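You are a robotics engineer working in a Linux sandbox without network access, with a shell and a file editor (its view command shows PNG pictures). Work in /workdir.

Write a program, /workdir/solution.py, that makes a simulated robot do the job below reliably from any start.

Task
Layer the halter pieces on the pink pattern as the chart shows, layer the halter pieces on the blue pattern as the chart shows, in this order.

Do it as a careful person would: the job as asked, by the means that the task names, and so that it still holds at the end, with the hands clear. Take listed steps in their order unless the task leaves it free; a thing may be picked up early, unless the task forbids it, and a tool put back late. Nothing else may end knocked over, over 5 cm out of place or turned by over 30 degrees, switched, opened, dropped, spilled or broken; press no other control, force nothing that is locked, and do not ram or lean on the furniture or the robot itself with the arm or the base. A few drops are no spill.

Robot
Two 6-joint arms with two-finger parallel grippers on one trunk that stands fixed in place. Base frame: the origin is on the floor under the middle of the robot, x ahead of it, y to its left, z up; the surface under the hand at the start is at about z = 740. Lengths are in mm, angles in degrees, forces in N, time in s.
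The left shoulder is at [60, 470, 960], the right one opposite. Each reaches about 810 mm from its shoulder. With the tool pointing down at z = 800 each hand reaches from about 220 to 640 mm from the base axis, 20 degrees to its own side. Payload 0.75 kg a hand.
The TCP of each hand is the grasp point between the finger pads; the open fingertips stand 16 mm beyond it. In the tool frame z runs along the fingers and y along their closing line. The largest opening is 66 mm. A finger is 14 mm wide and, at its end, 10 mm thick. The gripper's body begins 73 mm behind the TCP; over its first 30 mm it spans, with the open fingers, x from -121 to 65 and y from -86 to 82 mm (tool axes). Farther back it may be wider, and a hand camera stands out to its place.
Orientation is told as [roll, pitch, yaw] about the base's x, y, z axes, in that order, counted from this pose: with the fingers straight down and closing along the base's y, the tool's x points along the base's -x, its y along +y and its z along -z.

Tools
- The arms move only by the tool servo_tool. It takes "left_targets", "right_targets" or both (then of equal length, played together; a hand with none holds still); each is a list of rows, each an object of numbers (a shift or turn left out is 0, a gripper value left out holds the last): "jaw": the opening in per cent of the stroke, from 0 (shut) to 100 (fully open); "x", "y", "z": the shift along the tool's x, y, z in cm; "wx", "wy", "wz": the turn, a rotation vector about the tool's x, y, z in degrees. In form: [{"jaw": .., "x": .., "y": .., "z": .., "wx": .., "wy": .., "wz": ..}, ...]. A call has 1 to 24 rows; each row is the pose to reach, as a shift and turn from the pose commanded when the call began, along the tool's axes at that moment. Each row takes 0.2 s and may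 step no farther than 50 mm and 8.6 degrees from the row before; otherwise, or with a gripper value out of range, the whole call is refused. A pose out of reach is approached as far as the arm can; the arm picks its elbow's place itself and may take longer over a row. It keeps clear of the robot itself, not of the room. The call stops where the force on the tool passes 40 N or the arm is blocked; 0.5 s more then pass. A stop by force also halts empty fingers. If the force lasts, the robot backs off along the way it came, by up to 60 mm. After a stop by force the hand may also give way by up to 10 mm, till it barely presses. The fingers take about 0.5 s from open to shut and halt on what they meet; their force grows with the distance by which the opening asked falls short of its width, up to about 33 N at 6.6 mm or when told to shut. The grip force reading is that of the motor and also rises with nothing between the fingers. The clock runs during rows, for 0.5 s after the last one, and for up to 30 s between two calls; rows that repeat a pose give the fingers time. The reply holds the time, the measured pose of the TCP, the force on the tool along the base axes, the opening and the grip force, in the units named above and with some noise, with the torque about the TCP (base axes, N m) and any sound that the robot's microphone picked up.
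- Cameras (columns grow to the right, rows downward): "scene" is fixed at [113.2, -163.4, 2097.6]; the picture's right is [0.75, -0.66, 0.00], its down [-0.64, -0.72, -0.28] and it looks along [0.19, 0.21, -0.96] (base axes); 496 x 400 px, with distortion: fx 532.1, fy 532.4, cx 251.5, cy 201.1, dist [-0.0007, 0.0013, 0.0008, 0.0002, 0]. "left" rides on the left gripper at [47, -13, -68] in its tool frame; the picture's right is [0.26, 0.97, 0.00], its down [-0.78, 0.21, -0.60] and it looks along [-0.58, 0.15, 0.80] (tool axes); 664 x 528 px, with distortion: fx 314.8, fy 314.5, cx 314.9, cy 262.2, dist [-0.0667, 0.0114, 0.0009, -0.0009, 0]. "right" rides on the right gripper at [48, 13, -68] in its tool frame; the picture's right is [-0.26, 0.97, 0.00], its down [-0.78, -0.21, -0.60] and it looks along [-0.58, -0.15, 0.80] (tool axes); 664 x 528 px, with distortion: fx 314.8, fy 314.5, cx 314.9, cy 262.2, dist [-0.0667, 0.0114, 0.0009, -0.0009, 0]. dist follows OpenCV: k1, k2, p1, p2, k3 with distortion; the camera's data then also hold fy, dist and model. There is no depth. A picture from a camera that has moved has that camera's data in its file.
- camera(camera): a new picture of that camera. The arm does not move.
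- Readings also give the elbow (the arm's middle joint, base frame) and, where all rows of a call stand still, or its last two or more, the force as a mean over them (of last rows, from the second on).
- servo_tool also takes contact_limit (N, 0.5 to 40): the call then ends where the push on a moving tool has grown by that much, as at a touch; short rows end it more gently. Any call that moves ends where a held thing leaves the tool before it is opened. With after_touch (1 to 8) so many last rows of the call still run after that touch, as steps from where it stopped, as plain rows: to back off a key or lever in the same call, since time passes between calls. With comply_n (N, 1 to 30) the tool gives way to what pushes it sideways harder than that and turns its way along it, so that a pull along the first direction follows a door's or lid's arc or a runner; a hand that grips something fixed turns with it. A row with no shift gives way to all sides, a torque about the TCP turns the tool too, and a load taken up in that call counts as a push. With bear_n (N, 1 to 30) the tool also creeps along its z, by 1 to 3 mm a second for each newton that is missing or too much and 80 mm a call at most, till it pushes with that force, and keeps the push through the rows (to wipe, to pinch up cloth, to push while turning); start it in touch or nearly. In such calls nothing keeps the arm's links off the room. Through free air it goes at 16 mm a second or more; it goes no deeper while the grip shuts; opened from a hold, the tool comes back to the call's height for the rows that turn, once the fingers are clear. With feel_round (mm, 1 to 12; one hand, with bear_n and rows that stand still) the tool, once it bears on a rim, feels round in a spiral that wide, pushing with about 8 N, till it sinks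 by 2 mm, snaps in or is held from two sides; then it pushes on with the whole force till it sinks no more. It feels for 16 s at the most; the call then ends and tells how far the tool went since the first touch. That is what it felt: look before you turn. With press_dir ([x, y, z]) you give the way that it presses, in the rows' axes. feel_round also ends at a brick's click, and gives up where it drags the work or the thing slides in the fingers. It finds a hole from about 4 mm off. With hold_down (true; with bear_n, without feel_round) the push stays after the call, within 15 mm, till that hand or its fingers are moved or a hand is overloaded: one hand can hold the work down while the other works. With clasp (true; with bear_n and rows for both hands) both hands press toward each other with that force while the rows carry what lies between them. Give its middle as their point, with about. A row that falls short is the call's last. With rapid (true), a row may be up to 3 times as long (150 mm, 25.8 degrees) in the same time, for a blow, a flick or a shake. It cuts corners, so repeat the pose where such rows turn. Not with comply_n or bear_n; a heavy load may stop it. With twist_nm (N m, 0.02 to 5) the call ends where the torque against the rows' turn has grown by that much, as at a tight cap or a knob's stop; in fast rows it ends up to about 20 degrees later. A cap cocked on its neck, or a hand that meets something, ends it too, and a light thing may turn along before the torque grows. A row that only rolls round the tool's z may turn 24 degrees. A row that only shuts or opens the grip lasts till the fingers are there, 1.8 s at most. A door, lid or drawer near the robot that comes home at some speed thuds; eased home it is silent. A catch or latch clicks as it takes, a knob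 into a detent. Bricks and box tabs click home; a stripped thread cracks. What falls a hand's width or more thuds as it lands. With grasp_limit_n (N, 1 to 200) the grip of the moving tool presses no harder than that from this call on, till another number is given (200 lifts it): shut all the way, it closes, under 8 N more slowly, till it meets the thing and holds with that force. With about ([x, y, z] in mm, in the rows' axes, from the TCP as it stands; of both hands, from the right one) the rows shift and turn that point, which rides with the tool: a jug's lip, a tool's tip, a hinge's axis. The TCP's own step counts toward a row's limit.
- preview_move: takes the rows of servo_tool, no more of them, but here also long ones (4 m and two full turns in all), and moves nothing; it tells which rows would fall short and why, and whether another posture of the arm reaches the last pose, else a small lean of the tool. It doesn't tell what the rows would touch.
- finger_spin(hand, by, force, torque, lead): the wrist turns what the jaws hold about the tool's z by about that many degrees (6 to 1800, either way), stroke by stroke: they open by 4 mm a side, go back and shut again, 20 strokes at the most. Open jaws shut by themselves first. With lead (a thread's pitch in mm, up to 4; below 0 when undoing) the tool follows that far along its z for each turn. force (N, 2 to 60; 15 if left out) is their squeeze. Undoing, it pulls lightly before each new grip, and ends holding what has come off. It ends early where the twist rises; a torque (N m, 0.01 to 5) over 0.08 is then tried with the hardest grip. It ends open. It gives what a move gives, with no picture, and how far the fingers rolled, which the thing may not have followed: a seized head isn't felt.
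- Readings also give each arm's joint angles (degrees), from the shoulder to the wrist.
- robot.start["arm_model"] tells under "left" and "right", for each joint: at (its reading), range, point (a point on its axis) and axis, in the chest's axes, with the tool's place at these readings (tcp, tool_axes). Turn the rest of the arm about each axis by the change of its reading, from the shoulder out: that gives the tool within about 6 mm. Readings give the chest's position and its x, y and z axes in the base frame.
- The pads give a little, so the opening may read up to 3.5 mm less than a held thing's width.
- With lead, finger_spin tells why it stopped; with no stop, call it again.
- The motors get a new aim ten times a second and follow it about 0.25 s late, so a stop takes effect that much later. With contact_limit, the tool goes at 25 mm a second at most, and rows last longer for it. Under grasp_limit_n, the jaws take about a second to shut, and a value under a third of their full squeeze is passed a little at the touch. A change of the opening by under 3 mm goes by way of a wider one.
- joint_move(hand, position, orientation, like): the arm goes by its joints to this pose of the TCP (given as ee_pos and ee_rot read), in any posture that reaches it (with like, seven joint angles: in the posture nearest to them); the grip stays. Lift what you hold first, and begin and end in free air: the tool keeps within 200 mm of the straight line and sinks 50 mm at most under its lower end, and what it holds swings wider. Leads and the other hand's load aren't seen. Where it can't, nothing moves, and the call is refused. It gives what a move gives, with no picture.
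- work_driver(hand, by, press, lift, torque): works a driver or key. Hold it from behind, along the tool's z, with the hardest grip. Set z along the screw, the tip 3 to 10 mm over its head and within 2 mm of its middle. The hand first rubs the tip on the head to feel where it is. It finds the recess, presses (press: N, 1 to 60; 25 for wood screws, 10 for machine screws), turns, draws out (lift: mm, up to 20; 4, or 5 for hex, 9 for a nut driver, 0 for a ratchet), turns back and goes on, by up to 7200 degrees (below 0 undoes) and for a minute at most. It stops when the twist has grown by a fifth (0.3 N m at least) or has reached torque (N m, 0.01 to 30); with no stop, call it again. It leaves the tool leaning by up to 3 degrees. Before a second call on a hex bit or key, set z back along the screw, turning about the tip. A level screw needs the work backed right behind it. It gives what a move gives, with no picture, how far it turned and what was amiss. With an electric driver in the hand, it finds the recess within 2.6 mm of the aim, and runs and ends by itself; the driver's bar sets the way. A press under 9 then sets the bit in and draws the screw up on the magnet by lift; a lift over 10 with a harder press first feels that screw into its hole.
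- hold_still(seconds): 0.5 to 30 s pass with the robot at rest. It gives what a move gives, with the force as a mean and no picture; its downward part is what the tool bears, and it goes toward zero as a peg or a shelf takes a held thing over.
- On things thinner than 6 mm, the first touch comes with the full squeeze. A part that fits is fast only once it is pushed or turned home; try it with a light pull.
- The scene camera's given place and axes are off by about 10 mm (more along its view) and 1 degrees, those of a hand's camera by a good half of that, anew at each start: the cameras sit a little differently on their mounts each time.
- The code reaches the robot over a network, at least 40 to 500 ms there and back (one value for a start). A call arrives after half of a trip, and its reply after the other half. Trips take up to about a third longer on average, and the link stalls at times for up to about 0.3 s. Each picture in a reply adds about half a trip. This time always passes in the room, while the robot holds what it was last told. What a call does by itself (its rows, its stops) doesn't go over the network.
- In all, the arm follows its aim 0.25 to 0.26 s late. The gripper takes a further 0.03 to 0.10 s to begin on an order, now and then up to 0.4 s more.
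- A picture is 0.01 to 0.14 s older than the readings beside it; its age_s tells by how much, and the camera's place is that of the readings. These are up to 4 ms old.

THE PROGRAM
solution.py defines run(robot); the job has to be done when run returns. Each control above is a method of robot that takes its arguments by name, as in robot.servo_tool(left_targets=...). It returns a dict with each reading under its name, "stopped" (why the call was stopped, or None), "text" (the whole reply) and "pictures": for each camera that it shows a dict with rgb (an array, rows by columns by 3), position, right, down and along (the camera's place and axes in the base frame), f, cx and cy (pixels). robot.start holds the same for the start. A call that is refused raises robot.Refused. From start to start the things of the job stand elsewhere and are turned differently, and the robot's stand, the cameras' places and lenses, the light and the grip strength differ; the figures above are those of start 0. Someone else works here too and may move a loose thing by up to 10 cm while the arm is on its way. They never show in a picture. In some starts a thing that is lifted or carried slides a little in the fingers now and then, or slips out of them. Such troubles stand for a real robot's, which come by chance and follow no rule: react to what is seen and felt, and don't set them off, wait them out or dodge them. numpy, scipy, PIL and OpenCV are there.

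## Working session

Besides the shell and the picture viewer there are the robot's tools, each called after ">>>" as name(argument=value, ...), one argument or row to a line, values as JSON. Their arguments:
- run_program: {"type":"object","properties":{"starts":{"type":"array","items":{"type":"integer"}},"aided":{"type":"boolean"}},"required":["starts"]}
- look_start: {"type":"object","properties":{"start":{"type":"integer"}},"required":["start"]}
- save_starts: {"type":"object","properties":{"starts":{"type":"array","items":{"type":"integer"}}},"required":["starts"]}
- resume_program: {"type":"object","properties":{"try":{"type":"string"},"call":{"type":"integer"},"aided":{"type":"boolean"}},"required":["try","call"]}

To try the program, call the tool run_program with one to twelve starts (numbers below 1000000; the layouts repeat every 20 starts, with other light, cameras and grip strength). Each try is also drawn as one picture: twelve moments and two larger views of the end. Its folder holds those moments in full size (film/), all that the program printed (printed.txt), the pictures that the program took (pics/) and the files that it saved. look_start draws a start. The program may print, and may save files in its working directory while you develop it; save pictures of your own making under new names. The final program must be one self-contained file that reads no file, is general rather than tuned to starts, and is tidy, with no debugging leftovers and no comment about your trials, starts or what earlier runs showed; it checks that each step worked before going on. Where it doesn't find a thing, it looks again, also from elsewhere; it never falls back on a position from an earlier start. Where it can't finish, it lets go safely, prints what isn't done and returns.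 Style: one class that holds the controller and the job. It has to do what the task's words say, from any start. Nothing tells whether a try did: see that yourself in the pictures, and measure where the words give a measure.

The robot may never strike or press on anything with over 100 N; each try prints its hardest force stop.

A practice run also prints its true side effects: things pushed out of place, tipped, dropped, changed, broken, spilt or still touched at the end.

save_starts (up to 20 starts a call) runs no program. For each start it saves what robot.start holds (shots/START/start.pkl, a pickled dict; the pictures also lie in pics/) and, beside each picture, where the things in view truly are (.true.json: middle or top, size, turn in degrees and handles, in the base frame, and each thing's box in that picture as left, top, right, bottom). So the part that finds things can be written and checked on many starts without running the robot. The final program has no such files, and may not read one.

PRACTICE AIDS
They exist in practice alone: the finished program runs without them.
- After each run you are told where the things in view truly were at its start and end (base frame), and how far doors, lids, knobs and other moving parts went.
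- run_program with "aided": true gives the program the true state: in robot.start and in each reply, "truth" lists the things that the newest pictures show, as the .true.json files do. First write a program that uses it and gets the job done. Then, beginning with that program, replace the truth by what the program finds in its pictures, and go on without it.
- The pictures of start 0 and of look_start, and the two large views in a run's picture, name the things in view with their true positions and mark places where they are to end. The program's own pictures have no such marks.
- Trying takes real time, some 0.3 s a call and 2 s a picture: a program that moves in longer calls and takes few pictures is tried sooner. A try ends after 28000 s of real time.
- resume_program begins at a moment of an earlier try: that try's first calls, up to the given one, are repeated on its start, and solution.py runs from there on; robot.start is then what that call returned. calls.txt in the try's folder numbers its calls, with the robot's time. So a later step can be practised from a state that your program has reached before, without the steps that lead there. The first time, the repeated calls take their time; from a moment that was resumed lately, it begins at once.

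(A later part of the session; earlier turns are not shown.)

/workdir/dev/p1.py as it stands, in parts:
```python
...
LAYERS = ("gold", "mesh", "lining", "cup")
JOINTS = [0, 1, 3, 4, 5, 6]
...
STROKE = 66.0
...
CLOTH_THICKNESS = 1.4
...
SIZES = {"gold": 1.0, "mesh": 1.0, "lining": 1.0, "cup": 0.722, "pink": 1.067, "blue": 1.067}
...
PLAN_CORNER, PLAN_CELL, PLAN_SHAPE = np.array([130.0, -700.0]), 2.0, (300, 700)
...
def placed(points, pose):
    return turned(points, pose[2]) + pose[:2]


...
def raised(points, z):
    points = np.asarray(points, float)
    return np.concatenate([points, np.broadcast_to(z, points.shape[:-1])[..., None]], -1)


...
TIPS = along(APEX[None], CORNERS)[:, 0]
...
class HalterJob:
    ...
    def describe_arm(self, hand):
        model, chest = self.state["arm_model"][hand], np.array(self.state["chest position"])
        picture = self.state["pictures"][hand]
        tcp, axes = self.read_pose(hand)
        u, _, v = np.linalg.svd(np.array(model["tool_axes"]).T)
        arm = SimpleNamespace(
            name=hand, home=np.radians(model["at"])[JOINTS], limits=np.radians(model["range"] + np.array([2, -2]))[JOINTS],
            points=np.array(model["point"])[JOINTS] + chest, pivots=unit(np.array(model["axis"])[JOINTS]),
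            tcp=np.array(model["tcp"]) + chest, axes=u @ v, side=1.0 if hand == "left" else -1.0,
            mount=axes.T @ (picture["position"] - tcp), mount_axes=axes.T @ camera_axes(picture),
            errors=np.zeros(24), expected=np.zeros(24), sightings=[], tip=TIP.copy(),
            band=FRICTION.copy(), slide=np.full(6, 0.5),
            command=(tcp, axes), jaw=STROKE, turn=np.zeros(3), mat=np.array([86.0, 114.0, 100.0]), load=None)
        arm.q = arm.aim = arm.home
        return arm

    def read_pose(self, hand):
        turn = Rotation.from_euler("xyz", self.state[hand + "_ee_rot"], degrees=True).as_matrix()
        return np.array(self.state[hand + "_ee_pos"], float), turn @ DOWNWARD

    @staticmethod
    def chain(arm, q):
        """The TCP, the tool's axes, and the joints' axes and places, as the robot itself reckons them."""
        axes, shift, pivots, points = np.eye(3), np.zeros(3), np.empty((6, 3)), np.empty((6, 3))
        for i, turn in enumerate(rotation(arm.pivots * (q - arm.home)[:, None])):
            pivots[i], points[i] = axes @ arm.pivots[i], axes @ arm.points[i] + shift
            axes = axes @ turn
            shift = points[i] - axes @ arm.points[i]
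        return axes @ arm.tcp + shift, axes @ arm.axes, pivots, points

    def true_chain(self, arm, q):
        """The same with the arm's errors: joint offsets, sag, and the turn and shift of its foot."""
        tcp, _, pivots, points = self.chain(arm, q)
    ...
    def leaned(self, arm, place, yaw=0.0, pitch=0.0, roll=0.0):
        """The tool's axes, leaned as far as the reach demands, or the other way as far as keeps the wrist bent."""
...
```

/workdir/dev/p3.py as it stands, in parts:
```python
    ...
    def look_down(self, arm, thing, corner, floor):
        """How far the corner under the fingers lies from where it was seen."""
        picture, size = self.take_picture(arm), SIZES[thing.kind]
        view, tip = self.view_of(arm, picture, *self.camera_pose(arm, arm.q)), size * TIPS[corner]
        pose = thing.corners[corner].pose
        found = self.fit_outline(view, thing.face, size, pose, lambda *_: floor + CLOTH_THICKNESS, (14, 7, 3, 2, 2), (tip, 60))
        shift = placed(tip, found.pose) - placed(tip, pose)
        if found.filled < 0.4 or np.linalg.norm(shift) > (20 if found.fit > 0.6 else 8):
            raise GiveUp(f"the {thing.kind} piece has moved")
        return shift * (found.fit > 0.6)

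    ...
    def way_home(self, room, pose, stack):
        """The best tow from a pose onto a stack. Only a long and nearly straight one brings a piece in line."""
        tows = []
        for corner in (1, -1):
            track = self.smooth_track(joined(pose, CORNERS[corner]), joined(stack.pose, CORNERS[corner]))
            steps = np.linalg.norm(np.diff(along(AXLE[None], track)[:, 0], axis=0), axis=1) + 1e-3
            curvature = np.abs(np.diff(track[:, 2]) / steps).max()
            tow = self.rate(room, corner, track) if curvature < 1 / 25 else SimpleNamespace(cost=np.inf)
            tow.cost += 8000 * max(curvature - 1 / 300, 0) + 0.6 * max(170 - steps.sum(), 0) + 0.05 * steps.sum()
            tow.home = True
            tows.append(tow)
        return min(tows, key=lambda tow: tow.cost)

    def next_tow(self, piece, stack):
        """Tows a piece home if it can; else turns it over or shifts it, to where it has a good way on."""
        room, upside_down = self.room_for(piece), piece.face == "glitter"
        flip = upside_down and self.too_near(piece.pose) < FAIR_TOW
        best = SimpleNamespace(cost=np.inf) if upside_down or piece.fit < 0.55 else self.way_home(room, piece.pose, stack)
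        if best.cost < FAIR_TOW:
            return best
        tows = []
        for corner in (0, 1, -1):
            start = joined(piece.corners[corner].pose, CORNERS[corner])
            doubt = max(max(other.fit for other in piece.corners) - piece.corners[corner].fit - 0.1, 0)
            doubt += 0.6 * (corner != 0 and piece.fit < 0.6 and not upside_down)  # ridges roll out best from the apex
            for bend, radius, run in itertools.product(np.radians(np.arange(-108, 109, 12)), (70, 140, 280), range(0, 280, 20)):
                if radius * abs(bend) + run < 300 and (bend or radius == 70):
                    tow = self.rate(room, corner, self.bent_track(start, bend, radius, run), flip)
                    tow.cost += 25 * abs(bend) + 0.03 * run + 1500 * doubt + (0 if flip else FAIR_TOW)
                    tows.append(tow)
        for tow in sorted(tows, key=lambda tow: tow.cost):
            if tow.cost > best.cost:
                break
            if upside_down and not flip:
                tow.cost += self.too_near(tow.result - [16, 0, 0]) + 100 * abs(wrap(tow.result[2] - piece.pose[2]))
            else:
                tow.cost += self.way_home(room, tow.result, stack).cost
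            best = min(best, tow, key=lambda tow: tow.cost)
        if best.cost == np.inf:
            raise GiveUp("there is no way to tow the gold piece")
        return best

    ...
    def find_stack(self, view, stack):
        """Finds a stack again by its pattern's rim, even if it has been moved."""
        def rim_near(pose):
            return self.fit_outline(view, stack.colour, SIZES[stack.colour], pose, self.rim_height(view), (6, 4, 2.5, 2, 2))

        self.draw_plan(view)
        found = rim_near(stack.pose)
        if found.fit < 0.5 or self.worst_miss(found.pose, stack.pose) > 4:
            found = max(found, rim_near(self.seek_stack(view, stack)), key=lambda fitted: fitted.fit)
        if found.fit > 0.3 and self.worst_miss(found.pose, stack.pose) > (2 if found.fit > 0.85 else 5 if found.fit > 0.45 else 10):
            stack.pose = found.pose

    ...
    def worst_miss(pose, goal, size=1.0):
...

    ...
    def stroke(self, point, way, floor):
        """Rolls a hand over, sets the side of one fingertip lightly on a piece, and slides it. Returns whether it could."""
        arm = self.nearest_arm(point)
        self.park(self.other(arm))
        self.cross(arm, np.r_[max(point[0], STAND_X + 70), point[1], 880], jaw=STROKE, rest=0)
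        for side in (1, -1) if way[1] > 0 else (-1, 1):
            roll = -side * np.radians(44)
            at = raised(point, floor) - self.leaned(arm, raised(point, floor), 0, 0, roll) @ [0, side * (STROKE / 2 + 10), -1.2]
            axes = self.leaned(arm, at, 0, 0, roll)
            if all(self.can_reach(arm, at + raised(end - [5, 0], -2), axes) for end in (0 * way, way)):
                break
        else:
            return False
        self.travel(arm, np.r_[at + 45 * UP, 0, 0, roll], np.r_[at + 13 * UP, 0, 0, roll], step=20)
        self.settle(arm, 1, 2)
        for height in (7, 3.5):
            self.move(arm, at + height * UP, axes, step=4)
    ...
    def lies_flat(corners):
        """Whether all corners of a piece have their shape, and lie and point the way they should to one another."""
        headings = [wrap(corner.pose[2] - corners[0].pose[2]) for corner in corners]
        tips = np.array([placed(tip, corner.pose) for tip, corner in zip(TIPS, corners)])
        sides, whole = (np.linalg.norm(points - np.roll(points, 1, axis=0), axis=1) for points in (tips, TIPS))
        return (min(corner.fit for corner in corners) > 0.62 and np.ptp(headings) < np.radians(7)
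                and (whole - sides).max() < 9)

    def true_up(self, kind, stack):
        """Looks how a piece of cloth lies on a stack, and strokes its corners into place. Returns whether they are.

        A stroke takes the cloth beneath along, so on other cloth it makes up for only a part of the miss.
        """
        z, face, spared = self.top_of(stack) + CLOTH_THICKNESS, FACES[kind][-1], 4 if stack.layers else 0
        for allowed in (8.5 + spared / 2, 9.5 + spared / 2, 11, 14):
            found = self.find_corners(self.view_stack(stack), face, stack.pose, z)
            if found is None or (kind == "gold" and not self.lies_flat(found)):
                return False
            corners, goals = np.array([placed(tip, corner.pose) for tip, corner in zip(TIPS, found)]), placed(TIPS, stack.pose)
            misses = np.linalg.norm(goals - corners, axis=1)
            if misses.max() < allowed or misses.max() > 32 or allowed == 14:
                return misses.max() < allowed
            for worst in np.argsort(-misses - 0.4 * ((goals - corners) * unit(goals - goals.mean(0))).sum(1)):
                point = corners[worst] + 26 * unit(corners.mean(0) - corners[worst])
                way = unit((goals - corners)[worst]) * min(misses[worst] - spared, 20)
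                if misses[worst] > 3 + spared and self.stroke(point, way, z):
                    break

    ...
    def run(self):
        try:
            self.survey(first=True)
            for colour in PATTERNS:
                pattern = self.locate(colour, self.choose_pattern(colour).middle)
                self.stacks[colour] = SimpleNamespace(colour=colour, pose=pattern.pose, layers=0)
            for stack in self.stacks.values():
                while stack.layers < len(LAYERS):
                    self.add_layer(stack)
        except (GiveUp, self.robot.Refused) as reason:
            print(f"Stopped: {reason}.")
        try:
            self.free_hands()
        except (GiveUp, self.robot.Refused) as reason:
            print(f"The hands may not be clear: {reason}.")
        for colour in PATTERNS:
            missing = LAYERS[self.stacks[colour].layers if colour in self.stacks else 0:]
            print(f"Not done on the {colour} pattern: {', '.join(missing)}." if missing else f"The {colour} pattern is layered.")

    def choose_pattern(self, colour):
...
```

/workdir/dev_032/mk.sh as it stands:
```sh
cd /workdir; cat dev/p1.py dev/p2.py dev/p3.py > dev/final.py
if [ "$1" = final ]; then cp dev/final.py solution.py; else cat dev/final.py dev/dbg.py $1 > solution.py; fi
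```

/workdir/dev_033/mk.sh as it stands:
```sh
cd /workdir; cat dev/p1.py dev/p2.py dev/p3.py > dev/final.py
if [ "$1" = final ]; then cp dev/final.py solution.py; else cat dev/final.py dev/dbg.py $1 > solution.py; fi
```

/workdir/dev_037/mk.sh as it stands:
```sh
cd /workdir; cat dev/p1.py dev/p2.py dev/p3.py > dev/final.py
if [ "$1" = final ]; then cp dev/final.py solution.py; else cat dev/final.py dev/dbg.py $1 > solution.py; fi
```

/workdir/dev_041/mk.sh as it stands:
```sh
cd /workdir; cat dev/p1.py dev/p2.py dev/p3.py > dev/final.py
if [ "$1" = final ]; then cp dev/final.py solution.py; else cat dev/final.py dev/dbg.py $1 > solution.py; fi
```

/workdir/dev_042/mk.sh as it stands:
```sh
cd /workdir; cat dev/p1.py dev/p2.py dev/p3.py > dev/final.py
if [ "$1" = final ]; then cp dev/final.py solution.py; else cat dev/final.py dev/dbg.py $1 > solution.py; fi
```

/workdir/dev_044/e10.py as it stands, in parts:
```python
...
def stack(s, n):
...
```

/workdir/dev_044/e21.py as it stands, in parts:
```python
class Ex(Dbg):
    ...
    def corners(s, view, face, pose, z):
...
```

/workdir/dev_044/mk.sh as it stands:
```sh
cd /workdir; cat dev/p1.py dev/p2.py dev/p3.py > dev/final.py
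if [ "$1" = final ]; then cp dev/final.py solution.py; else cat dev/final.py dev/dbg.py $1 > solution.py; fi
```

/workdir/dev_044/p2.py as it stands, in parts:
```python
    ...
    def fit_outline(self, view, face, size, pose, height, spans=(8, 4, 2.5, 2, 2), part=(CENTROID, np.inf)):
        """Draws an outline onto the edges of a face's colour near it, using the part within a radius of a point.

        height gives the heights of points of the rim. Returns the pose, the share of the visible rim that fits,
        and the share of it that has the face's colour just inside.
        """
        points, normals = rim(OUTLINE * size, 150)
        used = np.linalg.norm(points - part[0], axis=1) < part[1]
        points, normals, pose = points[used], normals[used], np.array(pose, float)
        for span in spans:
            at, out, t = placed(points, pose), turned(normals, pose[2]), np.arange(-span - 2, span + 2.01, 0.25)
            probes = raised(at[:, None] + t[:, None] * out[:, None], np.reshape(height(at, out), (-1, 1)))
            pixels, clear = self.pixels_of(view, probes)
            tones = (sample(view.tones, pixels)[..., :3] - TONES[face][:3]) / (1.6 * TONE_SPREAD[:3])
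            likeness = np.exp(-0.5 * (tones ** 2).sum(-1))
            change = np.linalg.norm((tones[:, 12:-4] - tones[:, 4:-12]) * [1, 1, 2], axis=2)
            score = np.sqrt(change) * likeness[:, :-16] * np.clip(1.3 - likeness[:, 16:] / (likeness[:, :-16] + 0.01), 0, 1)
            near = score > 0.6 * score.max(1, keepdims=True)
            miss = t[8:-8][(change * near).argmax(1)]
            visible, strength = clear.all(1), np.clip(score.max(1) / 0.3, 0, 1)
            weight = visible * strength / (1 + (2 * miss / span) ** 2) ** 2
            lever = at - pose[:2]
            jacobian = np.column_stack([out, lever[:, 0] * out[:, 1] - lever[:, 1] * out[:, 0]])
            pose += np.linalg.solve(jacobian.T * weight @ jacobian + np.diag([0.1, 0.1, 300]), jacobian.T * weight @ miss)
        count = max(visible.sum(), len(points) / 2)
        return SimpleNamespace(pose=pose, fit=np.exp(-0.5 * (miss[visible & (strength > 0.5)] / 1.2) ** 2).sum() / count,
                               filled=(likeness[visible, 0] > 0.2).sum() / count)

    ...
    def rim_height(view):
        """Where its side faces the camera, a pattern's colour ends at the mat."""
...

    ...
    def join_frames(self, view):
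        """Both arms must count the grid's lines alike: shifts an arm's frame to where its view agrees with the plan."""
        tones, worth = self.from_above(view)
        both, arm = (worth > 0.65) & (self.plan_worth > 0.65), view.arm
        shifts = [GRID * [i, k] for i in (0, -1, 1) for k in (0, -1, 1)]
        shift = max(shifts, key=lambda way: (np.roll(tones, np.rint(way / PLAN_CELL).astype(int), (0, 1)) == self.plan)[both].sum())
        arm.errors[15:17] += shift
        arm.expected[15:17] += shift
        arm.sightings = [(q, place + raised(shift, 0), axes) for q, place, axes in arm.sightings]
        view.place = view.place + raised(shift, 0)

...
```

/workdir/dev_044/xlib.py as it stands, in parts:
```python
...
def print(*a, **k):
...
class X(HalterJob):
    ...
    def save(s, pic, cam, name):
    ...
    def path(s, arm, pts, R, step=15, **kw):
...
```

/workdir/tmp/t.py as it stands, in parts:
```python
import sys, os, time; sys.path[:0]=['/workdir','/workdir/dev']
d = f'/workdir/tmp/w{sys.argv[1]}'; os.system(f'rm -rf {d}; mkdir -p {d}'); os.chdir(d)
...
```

```bash
cd /workdir; python - <<'E'
import sys; sys.path.insert(0,'/workdir/dev'); from ed import F
F('p1.py').sub('''            name=hand, home=np.radians(model["at"])[JOINTS], limits=np.radians(model["range"] + np.array([2, -2]))[JOINTS],
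''','''            name=hand, home=np.radians(model["at"])[JOINTS],
            limits=np.radians(model["range"] + np.array([2, -2]))[JOINTS],
''').save()
f=F('p2.py')
f.sub('''            score = np.sqrt(change) * likeness[:, :-16] * np.clip(1.3 - likeness[:, 16:] / (likeness[:, :-16] + 0.01), 0, 1)
''','''            inner, outer = likeness[:, :-16], likeness[:, 16:]
            score = np.sqrt(change) * inner * np.clip(1.3 - outer / (inner + 0.01), 0, 1)
''')
f.sub('''        shift = max(shifts, key=lambda way: (np.roll(tones, np.rint(way / PLAN_CELL).astype(int), (0, 1)) == self.plan)[both].sum())
''','''        shifted = [np.roll(tones, np.rint(way / PLAN_CELL).astype(int), (0, 1)) for way in shifts]
        shift = shifts[np.argmax([(seen == self.plan)[both].sum() for seen in shifted])]
''').save()
f=F('p3.py')
f.sub('''        pose = thing.corners[corner].pose
        found = self.fit_outline(view, thing.face, size, pose, lambda *_: floor + CLOTH_THICKNESS, (14, 7, 3, 2, 2), (tip, 60))
''','''        pose, z = thing.corners[corner].pose, floor + CLOTH_THICKNESS
        found = self.fit_outline(view, thing.face, size, pose, lambda *_: z, (14, 7, 3, 2, 2), (tip, 60))
''')
f.sub('''        tows = []
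        for corner in (0, 1, -1):''','''        tows, bends = [], np.radians(np.arange(-108, 109, 12))
        for corner in (0, 1, -1):''')
f.sub('itertools.product(np.radians(np.arange(-108, 109, 12)), (70','itertools.product(bends, (70')
f.sub('''            return self.fit_outline(view, stack.colour, SIZES[stack.colour], pose, self.rim_height(view), (6, 4, 2.5, 2, 2))

''','''            return self.fit_outline(view, stack.colour, size, pose, self.rim_height(view), (6, 4, 2.5, 2, 2))

        size = SIZES[stack.colour]
''')
f.sub('''        if found.fit > 0.3 and self.worst_miss(found.pose, stack.pose) > (2 if found.fit > 0.85 else 5 if found.fit > 0.45 else 10):
''','''        doubt = 2 if found.fit > 0.85 else 5 if found.fit > 0.45 else 10 if found.fit > 0.3 else np.inf
        if self.worst_miss(found.pose, stack.pose) > doubt:
''')
f.sub('"""Rolls a hand over, sets the side of one fingertip lightly on a piece, and slides it. Returns whether it could."""','"""Rolls a hand over, sets the side of a fingertip lightly on a piece and slides it. Returns whether it could."""')
f.sub('''            roll = -side * np.radians(44)
            at = raised(point, floor) - self.leaned(arm, raised(point, floor), 0, 0, roll) @ [0, side * (STROKE / 2 + 10), -1.2]
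''','''            roll, spot = -side * np.radians(44), raised(point, floor)
            at = spot - self.leaned(arm, spot, 0, 0, roll) @ [0, side * (STROKE / 2 + 10), -1.2]
''')
f.sub('''            corners, goals = np.array([placed(tip, corner.pose) for tip, corner in zip(TIPS, found)]), placed(TIPS, stack.pose)
''','''            corners, goals = self.tips_of(found), placed(TIPS, stack.pose)
''')
f.sub('''    @staticmethod
    def lies_flat(corners):''','''    @staticmethod
    def tips_of(corners):
        return np.array([placed(tip, corner.pose) for tip, corner in zip(TIPS, corners)])

    def lies_flat(self, corners):''')
f.sub('''        tips = np.array([placed(tip, corner.pose) for tip, corner in zip(TIPS, corners)])
        sides, whole = (np.linalg.norm(points - np.roll(points, 1, axis=0), axis=1) for points in (tips, TIPS))
''','''        sides, whole = (np.linalg.norm(tips - np.roll(tips, 1, axis=0), axis=1) for tips in (self.tips_of(corners), TIPS))
''')
f.sub('''            missing = LAYERS[self.stacks[colour].layers if colour in self.stacks else 0:]
            print(f"Not done on the {colour} pattern: {', '.join(missing)}." if missing else f"The {colour} pattern is layered.")
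''','''            missing = ", ".join(LAYERS[self.stacks[colour].layers if colour in self.stacks else 0:])
            print(f"Not done on the {colour} pattern: {missing}." if missing else f"The {colour} pattern is layered.")
''')
f.save()
E
sh dev/mk.sh; cd tmp; (OMP_NUM_THREADS=1 timeout 200 python t.py 15 > o15.txt 2>&1 &  OMP_NUM_THREADS=1 timeout 200 python t.py 16 > o16.txt 2>&1; wait); grep -h "tow\|RESULT\|TROUBLE\|Error\|pattern\|Looking\|^[0-9]" o15.txt o16.txt | cut -c1-140
```

```text
The pink pattern is layered.
The blue pattern is layered.
  tow flip l corner 0 facing -1 bend 48.0 cost 109 to [410.9 455.1] 48.0
  tow home l corner -1 facing 1 bend -45.8 cost 47 to [361.4 242.5] -0.0
RESULT pink gold True 196
RESULT pink mesh True 257
RESULT pink lining True 318
RESULT pink cup True [0.4 0.8] 0.1 f 0.64 true [-3. -1.] top 750/750/750/750 t363
  tow flip l corner 0 facing -1 bend -12.0 cost 190 to [478.9  88.7] -12.0
  tow home l corner -1 facing 1 bend 12.1 cost 111 to [ 361.3 -102.5] -0.0
RESULT blue gold True 483
RESULT blue mesh True 545
RESULT blue lining True 615
RESULT blue cup True [ 0.3 -0.5] -0.2 f 0.65 true [-3.  1.] top 750/750/750/750 t659
661.4000000000063 330 85 94.55333042144775
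The pink pattern is layered.
The blue pattern is layered.
  tow shift l corner 1 facing 1 bend 0.0 cost 153 to [283.1 332. ] 180.0
  tow flip l corner 0 facing -1 bend 60.0 cost 87 to [308.2 371.1] 60.0
  tow home l corner -1 facing 1 bend -56.6 cost 68 to [261.4 192.5] -0.0
RESULT pink gold True 207
RESULT pink mesh True 262
RESULT pink lining True 317
RESULT pink cup True [0.3 0.7] 0.2 f 0.64 true [-3. -1.] top 750/750/750/750 t361
  tow flip r corner 0 facing -1 bend -36.0 cost 183 to [468.2  -2.7] -36.1
  tow home r corner -1 facing 1 bend 34.3 cost 120 to [ 261.3 -152.4] 0.0
RESULT blue gold True 484
RESULT blue mesh True 540
RESULT blue lining True 595
RESULT blue cup True [ 0.2 -0.9] -0.2 f 0.65 true [-3.  0.] top 750/750/750/750 t639
641.800000000004 303 77 91.79511284828186
```

```bash
cd /workdir; sh dev/mk.sh final; cp -r dev dev_045; cp solution.py sol_045.py; python -c "import solution; print('ok')"; grep -c "" solution.py; grep -n "open(\|imwrite\|pickle\|truth" solution.py
```

```text
ok
1433
```

>>> run_program(
  starts=[100,101,102,103,105,106,108,109,112,115,116,118],
)

```text
start 100: the program ran to its end; ended at 1291 s after 744 calls; force stops 5, the hardest at 40 N; side effects: none; picture: runs/045_start100/film.png
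truly, at the start (base frame, mm): gold piece middle [380.0, 466.0, 750.0]; gold piece middle [555.0, 120.0, 750.0]; mesh piece middle [521.0, 293.0, 750.0]; mesh piece middle [344.0, -226.0, 750.0]; lining piece middle [345.0, 120.0, 750.0]; lining piece middle [521.0, -53.0, 750.0]; triangle cup middle [526.0, 466.0, 763.0]; triangle cup middle [526.0, -226.0, 763.0]; pink pattern middle [362.0, 293.0, 751.0], turned -90.0 degrees; blue pattern middle [362.0, -53.0, 751.0], turned -90.0 degrees; green work board middle [450.0, 120.0, 744.0], turned -90.0 degrees; empty bobbin middle [765.0, 300.0, 1175.0], turned -90.0 degrees; black thumb nut middle [765.0, -80.0, 1175.0], turned -90.0 degrees; black thumb nut middle [765.0, -140.0, 1175.0], turned -90.0 degrees
truly, at the end (base frame, mm): gold piece middle [347.0, 293.0, 754.0]; gold piece middle [345.0, -51.0, 754.0]; mesh piece middle [352.0, 295.0, 758.0]; mesh piece middle [355.0, -252.0, 752.0]; lining piece middle [336.0, 298.0, 761.0]; lining piece middle [521.0, -53.0, 750.0]; triangle cup middle [345.0, 292.0, 778.0]; triangle cup middle [526.0, -226.0, 763.0]; pink pattern middle [362.0, 293.0, 751.0], turned -90.0 degrees; blue pattern middle [362.0, -53.0, 751.0], turned -90.0 degrees; skirt on a hanger middle [598.0, -625.0, 1092.0], turned -178.0 degrees; green work board middle [450.0, 120.0, 744.0], turned -90.0 degrees; blouse on a hanger middle [594.0, -703.0, 1118.0], turned 178.0 degrees
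Looking anew: the mesh piece did not come to lie flat.
Looking anew: the mesh piece did not come to lie flat.
Looking anew: the right hand was stopped: stopped in row 3 (right hand): the arm was blocked (hand on something outside); the comman.
Looking anew: the right hand was stopped: stopped in row 3 (right hand): the arm was blocked (hand on something outside); the comman.
Looking anew: the right hand was stopped: stopped in row 3 (right hand): the arm was blocked (hand on something outside); the comman.
Looking anew: the right hand was stopped: stopped in row 3 (right hand): the arm was blocked (hand on something outside); the comman.
Looking anew: the right hand was stopped: stopped in row 3 (right hand): the arm was blocked (hand on something outside); the comman.
Looking anew: the right hand was stopped: stopped in row 3 (right hand): the arm was blocked (hand on something outside); the comman.
Looking anew: the right hand was stopped: stopped in row 3 (right hand): the arm was blocked (hand on something outside); the comman.
Looking anew: the right hand was stopped: stopped in row 3 (right hand): the arm was blocked (hand on something outside); the comman.
Stopped: the right hand was stopped: stopped in row 3 (right hand): the arm was blocked (hand on something outside); the comman.
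The pink pattern is layered.
Not done on the blue pattern: mesh, lining, cup.

start 101: the program ran to its end; ended at 982 s after 581 calls; force stops 5, the hardest at 40 N; side effects: none; picture: runs/045_start101/film.png
truly, at the start (base frame, mm): gold piece middle [330.0, 316.0, 750.0]; gold piece middle [505.0, -30.0, 750.0]; mesh piece middle [471.0, 143.0, 750.0]; mesh piece middle [294.0, -376.0, 750.0]; lining piece middle [295.0, -30.0, 750.0]; lining piece middle [470.0, -203.0, 750.0]; triangle cup middle [476.0, 316.0, 763.0]; triangle cup middle [476.0, -376.0, 763.0]; pink pattern middle [312.0, 143.0, 751.0], turned -90.0 degrees; blue pattern middle [312.0, -203.0, 751.0], turned -90.0 degrees; green work board middle [400.0, -30.0, 744.0], turned -90.0 degrees; black thumb nut middle [715.0, -230.0, 1175.0], turned -90.0 degrees; black thumb nut middle [715.0, -290.0, 1175.0], turned -90.0 degrees
truly, at the end (base frame, mm): gold piece middle [293.0, 144.0, 754.0]; gold piece middle [296.0, -202.0, 754.0]; mesh piece middle [293.0, 145.0, 756.0]; mesh piece middle [296.0, -202.0, 756.0]; lining piece middle [296.0, 143.0, 757.0]; lining piece middle [295.0, -202.0, 757.0]; triangle cup middle [293.0, 143.0, 771.0]; triangle cup middle [297.0, -202.0, 771.0]; pink pattern middle [312.0, 143.0, 751.0], turned -90.0 degrees; blue pattern middle [312.0, -203.0, 751.0], turned -90.0 degrees; skirt on a hanger middle [548.0, -775.0, 1092.0], turned -178.0 degrees; black thumb nut middle [715.0, -290.0, 1175.0], turned -90.0 degrees
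Looking anew: the fingers got no firm hold of the gold piece.
The pink pattern is layered.
The blue pattern is layered.

start 102: the program ran to its end; ended at 843 s after 395 calls; force stops 3, the hardest at 40 N; side effects: none; picture: runs/045_start102/film.png
truly, at the start (base frame, mm): gold piece middle [330.0, 466.0, 750.0]; gold piece middle [505.0, 120.0, 750.0]; mesh piece middle [471.0, 293.0, 750.0]; mesh piece middle [294.0, -226.0, 750.0]; lining piece middle [295.0, 120.0, 750.0]; lining piece middle [471.0, -53.0, 750.0]; triangle cup middle [476.0, 466.0, 763.0]; triangle cup middle [476.0, -226.0, 763.0]; pink pattern middle [312.0, 293.0, 751.0], turned -90.0 degrees; blue pattern middle [312.0, -53.0, 751.0], turned -90.0 degrees; brass thumb nut middle [715.0, 355.0, 1175.0], turned -90.0 degrees; tension spring middle [715.0, 410.0, 1177.0], turned -90.0 degrees; empty bobbin middle [715.0, 300.0, 1175.0], turned -90.0 degrees; green work board middle [400.0, 120.0, 744.0], turned -90.0 degrees; tension disc middle [778.0, 355.0, 1179.0], turned -90.0 degrees; bronze washer middle [778.0, 300.0, 1178.0], turned -90.0 degrees
truly, at the end (base frame, mm): gold piece middle [296.0, -53.0, 754.0]; mesh piece middle [295.0, 292.0, 756.0]; mesh piece middle [295.0, -52.0, 756.0]; lining piece middle [297.0, 294.0, 757.0]; lining piece middle [294.0, -55.0, 757.0]; triangle cup middle [294.0, 295.0, 771.0]; triangle cup middle [293.0, -54.0, 771.0]; pink pattern middle [312.0, 293.0, 751.0], turned -90.0 degrees; blue pattern middle [312.0, -53.0, 751.0], turned -90.0 degrees; skirt on a hanger middle [548.0, -625.0, 1092.0], turned -178.0 degrees; green work board middle [400.0, 120.0, 744.0], turned -90.0 degrees; blouse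 on a hanger middle [544.0, -703.0, 1118.0], turned 178.0 degrees; tension spring middle [715.0, 410.0, 1177.0], turned -90.0 degrees; brass thumb nut middle [715.0, 355.0, 1175.0], turned -90.0 degrees; empty bobbin middle [715.0, 300.0, 1175.0], turned -90.0 degrees
The pink pattern is layered.
The blue pattern is layered.

start 103: the program ran to its end; ended at 688 s after 407 calls; force stops 4, the hardest at 40 N; side effects: none; picture: runs/045_start103/film.png
truly, at the start (base frame, mm): gold piece middle [330.0, 316.0, 750.0]; gold piece middle [505.0, -30.0, 750.0]; mesh piece middle [471.0, 143.0, 750.0]; mesh piece middle [294.0, -376.0, 750.0]; lining piece middle [295.0, -30.0, 750.0]; lining piece middle [470.0, -203.0, 750.0]; triangle cup middle [476.0, 316.0, 763.0]; triangle cup middle [476.0, -376.0, 763.0]; pink pattern middle [312.0, 143.0, 751.0], turned -90.0 degrees; blue pattern middle [312.0, -203.0, 751.0], turned -90.0 degrees; green work board middle [400.0, -30.0, 744.0], turned -90.0 degrees; chart middle [716.0, -222.0, 873.0], turned -88.0 degrees
truly, at the end (base frame, mm): gold piece middle [296.0, 141.0, 754.0]; gold piece middle [298.0, -204.0, 754.0]; mesh piece middle [295.0, 145.0, 756.0]; mesh piece middle [295.0, -204.0, 756.0]; lining piece middle [298.0, 142.0, 757.0]; lining piece middle [295.0, -205.0, 757.0]; triangle cup middle [296.0, 141.0, 771.0]; triangle cup middle [294.0, -204.0, 771.0]; pink pattern middle [312.0, 143.0, 751.0], turned -90.0 degrees; blue pattern middle [312.0, -203.0, 751.0], turned -90.0 degrees; skirt on a hanger middle [548.0, -775.0, 1092.0], turned -178.0 degrees
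The pink pattern is layered.
The blue pattern is layered.

start 105: the program ran to its end; ended at 681 s after 403 calls; force stops 2, the hardest at 40 N; side effects: none; picture: runs/045_start105/film.png
truly, at the start (base frame, mm): gold piece middle [330.0, 316.0, 750.0]; gold piece middle [505.0, -30.0, 750.0]; mesh piece middle [471.0, 143.0, 750.0]; mesh piece middle [294.0, -376.0, 750.0]; lining piece middle [295.0, -30.0, 750.0]; lining piece middle [470.0, -203.0, 750.0]; triangle cup middle [476.0, 316.0, 763.0]; triangle cup middle [476.0, -376.0, 763.0]; pink pattern middle [312.0, 143.0, 751.0], turned -90.0 degrees; blue pattern middle [312.0, -203.0, 751.0], turned -90.0 degrees; green work board middle [400.0, -30.0, 744.0], turned -90.0 degrees; black thumb nut middle [715.0, -230.0, 1175.0], turned -90.0 degrees; black thumb nut middle [715.0, -290.0, 1175.0], turned -90.0 degrees; chart middle [746.0, -241.0, 873.0], turned -96.0 degrees; empty bobbin middle [715.0, 150.0, 1175.0], turned -90.0 degrees; brass thumb nut middle [715.0, 205.0, 1175.0], turned -90.0 degrees
truly, at the end (base frame, mm): gold piece middle [292.0, 140.0, 754.0]; gold piece middle [296.0, -202.0, 754.0]; mesh piece middle [295.0, 143.0, 756.0]; mesh piece middle [294.0, -201.0, 756.0]; lining piece middle [296.0, 143.0, 757.0]; lining piece middle [295.0, -203.0, 757.0]; triangle cup middle [295.0, 143.0, 771.0]; triangle cup middle [295.0, -204.0, 771.0]; pink pattern middle [312.0, 143.0, 751.0], turned -90.0 degrees; blue pattern middle [312.0, -203.0, 751.0], turned -90.0 degrees; skirt on a hanger middle [548.0, -775.0, 1092.0], turned -178.0 degrees; spool cap middle [715.0, 315.0, 1175.0], turned -90.0 degrees; black thumb nut middle [715.0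, -290.0, 1175.0], turned -90.0 degrees
The pink pattern is layered.
The blue pattern is layered.

start 106: the program ran to its end; ended at 96 s after 58 calls; force stops 0; side effects: none; picture: runs/045_start106/film.png
truly, at the start (base frame, mm): gold piece middle [330.0, 316.0, 750.0]; gold piece middle [505.0, -30.0, 750.0]; mesh piece middle [471.0, 143.0, 750.0]; mesh piece middle [294.0, -376.0, 750.0]; lining piece middle [295.0, -30.0, 750.0]; lining piece middle [470.0, -203.0, 750.0]; triangle cup middle [476.0, 316.0, 763.0]; triangle cup middle [476.0, -376.0, 763.0]; pink pattern middle [312.0, 143.0, 751.0], turned -90.0 degrees; blue pattern middle [312.0, -203.0, 751.0], turned -90.0 degrees; green work board middle [400.0, -30.0, 744.0], turned -90.0 degrees; black thumb nut middle [715.0, -290.0, 1175.0], turned -90.0 degrees; chart middle [738.0, -247.0, 873.0], turned -88.0 degrees
truly, at the end (base frame, mm): gold piece middle [330.0, 316.0, 750.0]; gold piece middle [505.0, -30.0, 750.0]; mesh piece middle [471.0, 143.0, 750.0]; mesh piece middle [294.0, -376.0, 750.0]; lining piece middle [295.0, -30.0, 750.0]; lining piece middle [470.0, -203.0, 750.0]; triangle cup middle [476.0, 316.0, 763.0]; triangle cup middle [476.0, -376.0, 763.0]; pink pattern middle [312.0, 143.0, 751.0], turned -90.0 degrees; blue pattern middle [312.0, -203.0, 751.0], turned -90.0 degrees; skirt on a hanger middle [548.0, -775.0, 1092.0], turned -178.0 degrees
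Stopped: the pink pattern is not to be seen.
Not done on the pink pattern: gold, mesh, lining, cup.
Not done on the blue pattern: gold, mesh, lining, cup.

start 108: the program ran to its end; ended at 792 s after 391 calls; force stops 5, the hardest at 40 N; side effects: none; picture: runs/045_start108/film.png
truly, at the start (base frame, mm): gold piece middle [330.0, 316.0, 750.0]; gold piece middle [505.0, -30.0, 750.0]; mesh piece middle [471.0, 143.0, 750.0]; mesh piece middle [294.0, -376.0, 750.0]; lining piece middle [295.0, -30.0, 750.0]; lining piece middle [470.0, -203.0, 750.0]; triangle cup middle [476.0, 316.0, 763.0]; triangle cup middle [476.0, -376.0, 763.0]; pink pattern middle [312.0, 143.0, 751.0], turned -90.0 degrees; blue pattern middle [312.0, -203.0, 751.0], turned -90.0 degrees; green work board middle [400.0, -30.0, 744.0], turned -90.0 degrees; chart middle [729.0, -130.0, 873.0], turned -99.0 degrees
truly, at the end (base frame, mm): gold piece middle [296.0, 143.0, 754.0]; gold piece middle [296.0, -204.0, 754.0]; mesh piece middle [295.0, 144.0, 756.0]; mesh piece middle [297.0, -200.0, 756.0]; lining piece middle [294.0, 145.0, 757.0]; lining piece middle [297.0, -203.0, 757.0]; triangle cup middle [299.0, 136.0, 771.0]; triangle cup middle [295.0, -203.0, 771.0]; pink pattern middle [312.0, 143.0, 751.0], turned -90.0 degrees; blue pattern middle [312.0, -203.0, 751.0], turned -90.0 degrees; skirt on a hanger middle [548.0, -775.0, 1092.0], turned -178.0 degrees
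The pink pattern is layered.
The blue pattern is layered.

start 109: the program ran to its end; ended at 682 s after 413 calls; force stops 4, the hardest at 40 N; side effects: none; picture: runs/045_start109/film.png
truly, at the start (base frame, mm): gold piece middle [330.0, 316.0, 750.0]; gold piece middle [505.0, -30.0, 750.0]; mesh piece middle [471.0, 143.0, 750.0]; mesh piece middle [294.0, -376.0, 750.0]; lining piece middle [295.0, -30.0, 750.0]; lining piece middle [470.0, -203.0, 750.0]; triangle cup middle [476.0, 316.0, 763.0]; triangle cup middle [476.0, -376.0, 763.0]; pink pattern middle [312.0, 143.0, 751.0], turned -90.0 degrees; blue pattern middle [312.0, -203.0, 751.0], turned -90.0 degrees; green work board middle [400.0, -30.0, 744.0], turned -90.0 degrees
truly, at the end (base frame, mm): gold piece middle [294.0, 141.0, 754.0]; gold piece middle [293.0, -201.0, 754.0]; mesh piece middle [299.0, 146.0, 757.0]; mesh piece middle [295.0, -201.0, 756.0]; lining piece middle [293.0, 144.0, 759.0]; lining piece middle [295.0, -202.0, 757.0]; triangle cup middle [295.0, 141.0, 775.0]; triangle cup middle [297.0, -201.0, 771.0]; pink pattern middle [312.0, 143.0, 751.0], turned -90.0 degrees; blue pattern middle [312.0, -203.0, 751.0], turned -90.0 degrees; skirt on a hanger middle [548.0, -775.0, 1092.0], turned -178.0 degrees
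The pink pattern is layered.
The blue pattern is layered.

start 112: the program ran to its end; ended at 788 s after 459 calls; force stops 7, the hardest at 50 N; side effects: none; picture: runs/045_start112/film.png
truly, at the start (base frame, mm): gold piece middle [330.0, 416.0, 750.0]; gold piece middle [505.0, 70.0, 750.0]; mesh piece middle [471.0, 243.0, 750.0]; mesh piece middle [294.0, -276.0, 750.0]; lining piece middle [295.0, 70.0, 750.0]; lining piece middle [471.0, -103.0, 750.0]; triangle cup middle [476.0, 416.0, 763.0]; triangle cup middle [476.0, -276.0, 763.0]; pink pattern middle [312.0, 243.0, 751.0], turned -90.0 degrees; blue pattern middle [312.0, -103.0, 751.0], turned -90.0 degrees; green work board middle [400.0, 70.0, 744.0], turned -90.0 degrees
truly, at the end (base frame, mm): gold piece middle [291.0, 242.0, 754.0]; gold piece middle [295.0, -104.0, 754.0]; mesh piece middle [296.0, 242.0, 756.0]; mesh piece middle [295.0, -101.0, 755.0]; lining piece middle [295.0, 243.0, 757.0]; lining piece middle [295.0, -102.0, 757.0]; triangle cup middle [295.0, 240.0, 771.0]; triangle cup middle [293.0, -102.0, 771.0]; pink pattern middle [312.0, 243.0, 751.0], turned -90.0 degrees; blue pattern middle [312.0, -103.0, 751.0], turned -90.0 degrees; skirt on a hanger middle [548.0, -675.0, 1092.0], turned -178.0 degrees; green work board middle [400.0, 70.0, 744.0], turned -90.0 degrees; blouse on a hanger middle [544.0, -753.0, 1118.0], turned 178.0 degrees
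Looking anew: the fingers got no firm hold of the gold piece.
The pink pattern is layered.
The blue pattern is layered.

start 115: the program ran to its end; ended at 1263 s after 662 calls; force stops 5, the hardest at 40 N; side effects: none; picture: runs/045_start115/film.png
truly, at the start (base frame, mm): gold piece middle [380.0, 416.0, 750.0]; gold piece middle [555.0, 70.0, 750.0]; mesh piece middle [521.0, 243.0, 750.0]; mesh piece middle [344.0, -276.0, 750.0]; lining piece middle [345.0, 70.0, 750.0]; lining piece middle [521.0, -103.0, 750.0]; triangle cup middle [526.0, 416.0, 763.0]; triangle cup middle [526.0, -276.0, 763.0]; pink pattern middle [362.0, 243.0, 751.0], turned -90.0 degrees; blue pattern middle [362.0, -103.0, 751.0], turned -90.0 degrees; green work board middle [450.0, 70.0, 744.0], turned -90.0 degrees
truly, at the end (base frame, mm): gold piece middle [346.0, 245.0, 754.0]; gold piece middle [342.0, -102.0, 754.0]; mesh piece middle [344.0, 243.0, 756.0]; mesh piece middle [373.0, -95.0, 755.0]; lining piece middle [345.0, 243.0, 757.0]; lining piece middle [385.0, -121.0, 764.0]; triangle cup middle [348.0, 240.0, 771.0]; triangle cup middle [530.0, -273.0, 763.0]; pink pattern middle [362.0, 243.0, 751.0], turned -90.0 degrees; blue pattern middle [362.0, -103.0, 751.0], turned -90.0 degrees; skirt on a hanger middle [598.0, -675.0, 1092.0], turned -178.0 degrees; green work board middle [450.0, 70.0, 744.0], turned -90.0 degrees
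Looking anew: the lining piece did not come to lie flat.
Looking anew: the lining piece did not come to lie flat.
Looking anew: the lining piece did not come to lie flat.
Stopped: no loose lining piece is to be seen.
The pink pattern is layered.
Not done on the blue pattern: lining, cup.

start 116: the program ran to its end; ended at 969 s after 580 calls; force stops 7, the hardest at 40 N; side effects: none; picture: runs/045_start116/film.png
truly, at the start (base frame, mm): gold piece middle [280.0, 366.0, 750.0]; gold piece middle [455.0, 20.0, 750.0]; mesh piece middle [421.0, 193.0, 750.0]; mesh piece middle [244.0, -326.0, 750.0]; lining piece middle [245.0, 20.0, 750.0]; lining piece middle [421.0, -153.0, 750.0]; triangle cup middle [426.0, 366.0, 763.0]; triangle cup middle [426.0, -326.0, 763.0]; pink pattern middle [262.0, 193.0, 751.0], turned -90.0 degrees; blue pattern middle [262.0, -153.0, 751.0], turned -90.0 degrees; green work board middle [350.0, 20.0, 744.0], turned -90.0 degrees; chart middle [721.0, -176.0, 873.0], turned -91.0 degrees
truly, at the end (base frame, mm): gold piece middle [242.0, 188.0, 754.0]; gold piece middle [249.0, -149.0, 754.0]; mesh piece middle [250.0, 195.0, 756.0]; mesh piece middle [245.0, -152.0, 755.0]; lining piece middle [243.0, 196.0, 757.0]; lining piece middle [245.0, -154.0, 757.0]; triangle cup middle [246.0, 193.0, 771.0]; triangle cup middle [243.0, -154.0, 771.0]; pink pattern middle [262.0, 193.0, 751.0], turned -90.0 degrees; blue pattern middle [262.0, -152.0, 751.0], turned -90.0 degrees; skirt on a hanger middle [498.0, -725.0, 1092.0], turned -178.0 degrees
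Looking anew: the fingers got no firm hold of the gold piece.
Looking anew: the fingers got no firm hold of the mesh piece.
The pink pattern is layered.
The blue pattern is layered.

start 118: the program ran to its end; ended at 697 s after 382 calls; force stops 4, the hardest at 40 N; side effects: none; picture: runs/045_start118/film.png
truly, at the start (base frame, mm): gold piece middle [330.0, 316.0, 750.0]; gold piece middle [505.0, -30.0, 750.0]; mesh piece middle [471.0, 143.0, 750.0]; mesh piece middle [294.0, -376.0, 750.0]; lining piece middle [295.0, -30.0, 750.0]; lining piece middle [470.0, -203.0, 750.0]; triangle cup middle [476.0, 316.0, 763.0]; triangle cup middle [476.0, -376.0, 763.0]; pink pattern middle [312.0, 143.0, 751.0], turned -90.0 degrees; blue pattern middle [312.0, -203.0, 751.0], turned -90.0 degrees; green work board middle [400.0, -30.0, 744.0], turned -90.0 degrees; empty bobbin middle [715.0, 150.0, 1175.0], turned -90.0 degrees; black thumb nut middle [715.0, -230.0, 1175.0], turned -90.0 degrees; brass thumb nut middle [715.0, 205.0, 1175.0], turned -90.0 degrees; tension spring middle [715.0, 260.0, 1177.0], turned -90.0 degrees
truly, at the end (base frame, mm): gold piece middle [296.0, 141.0, 754.0]; gold piece middle [295.0, -202.0, 754.0]; mesh piece middle [297.0, 144.0, 756.0]; mesh piece middle [294.0, -200.0, 756.0]; lining piece middle [294.0, 144.0, 757.0]; lining piece middle [295.0, -202.0, 757.0]; triangle cup middle [297.0, 142.0, 771.0]; triangle cup middle [294.0, -203.0, 771.0]; pink pattern middle [312.0, 143.0, 751.0], turned -90.0 degrees; blue pattern middle [312.0, -203.0, 751.0], turned -90.0 degrees; skirt on a hanger middle [548.0, -775.0, 1092.0], turned -178.0 degrees; spool cap middle [715.0, 315.0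, 1175.0], turned -90.0 degrees
The pink pattern is layered.
The blue pattern is layered.
```

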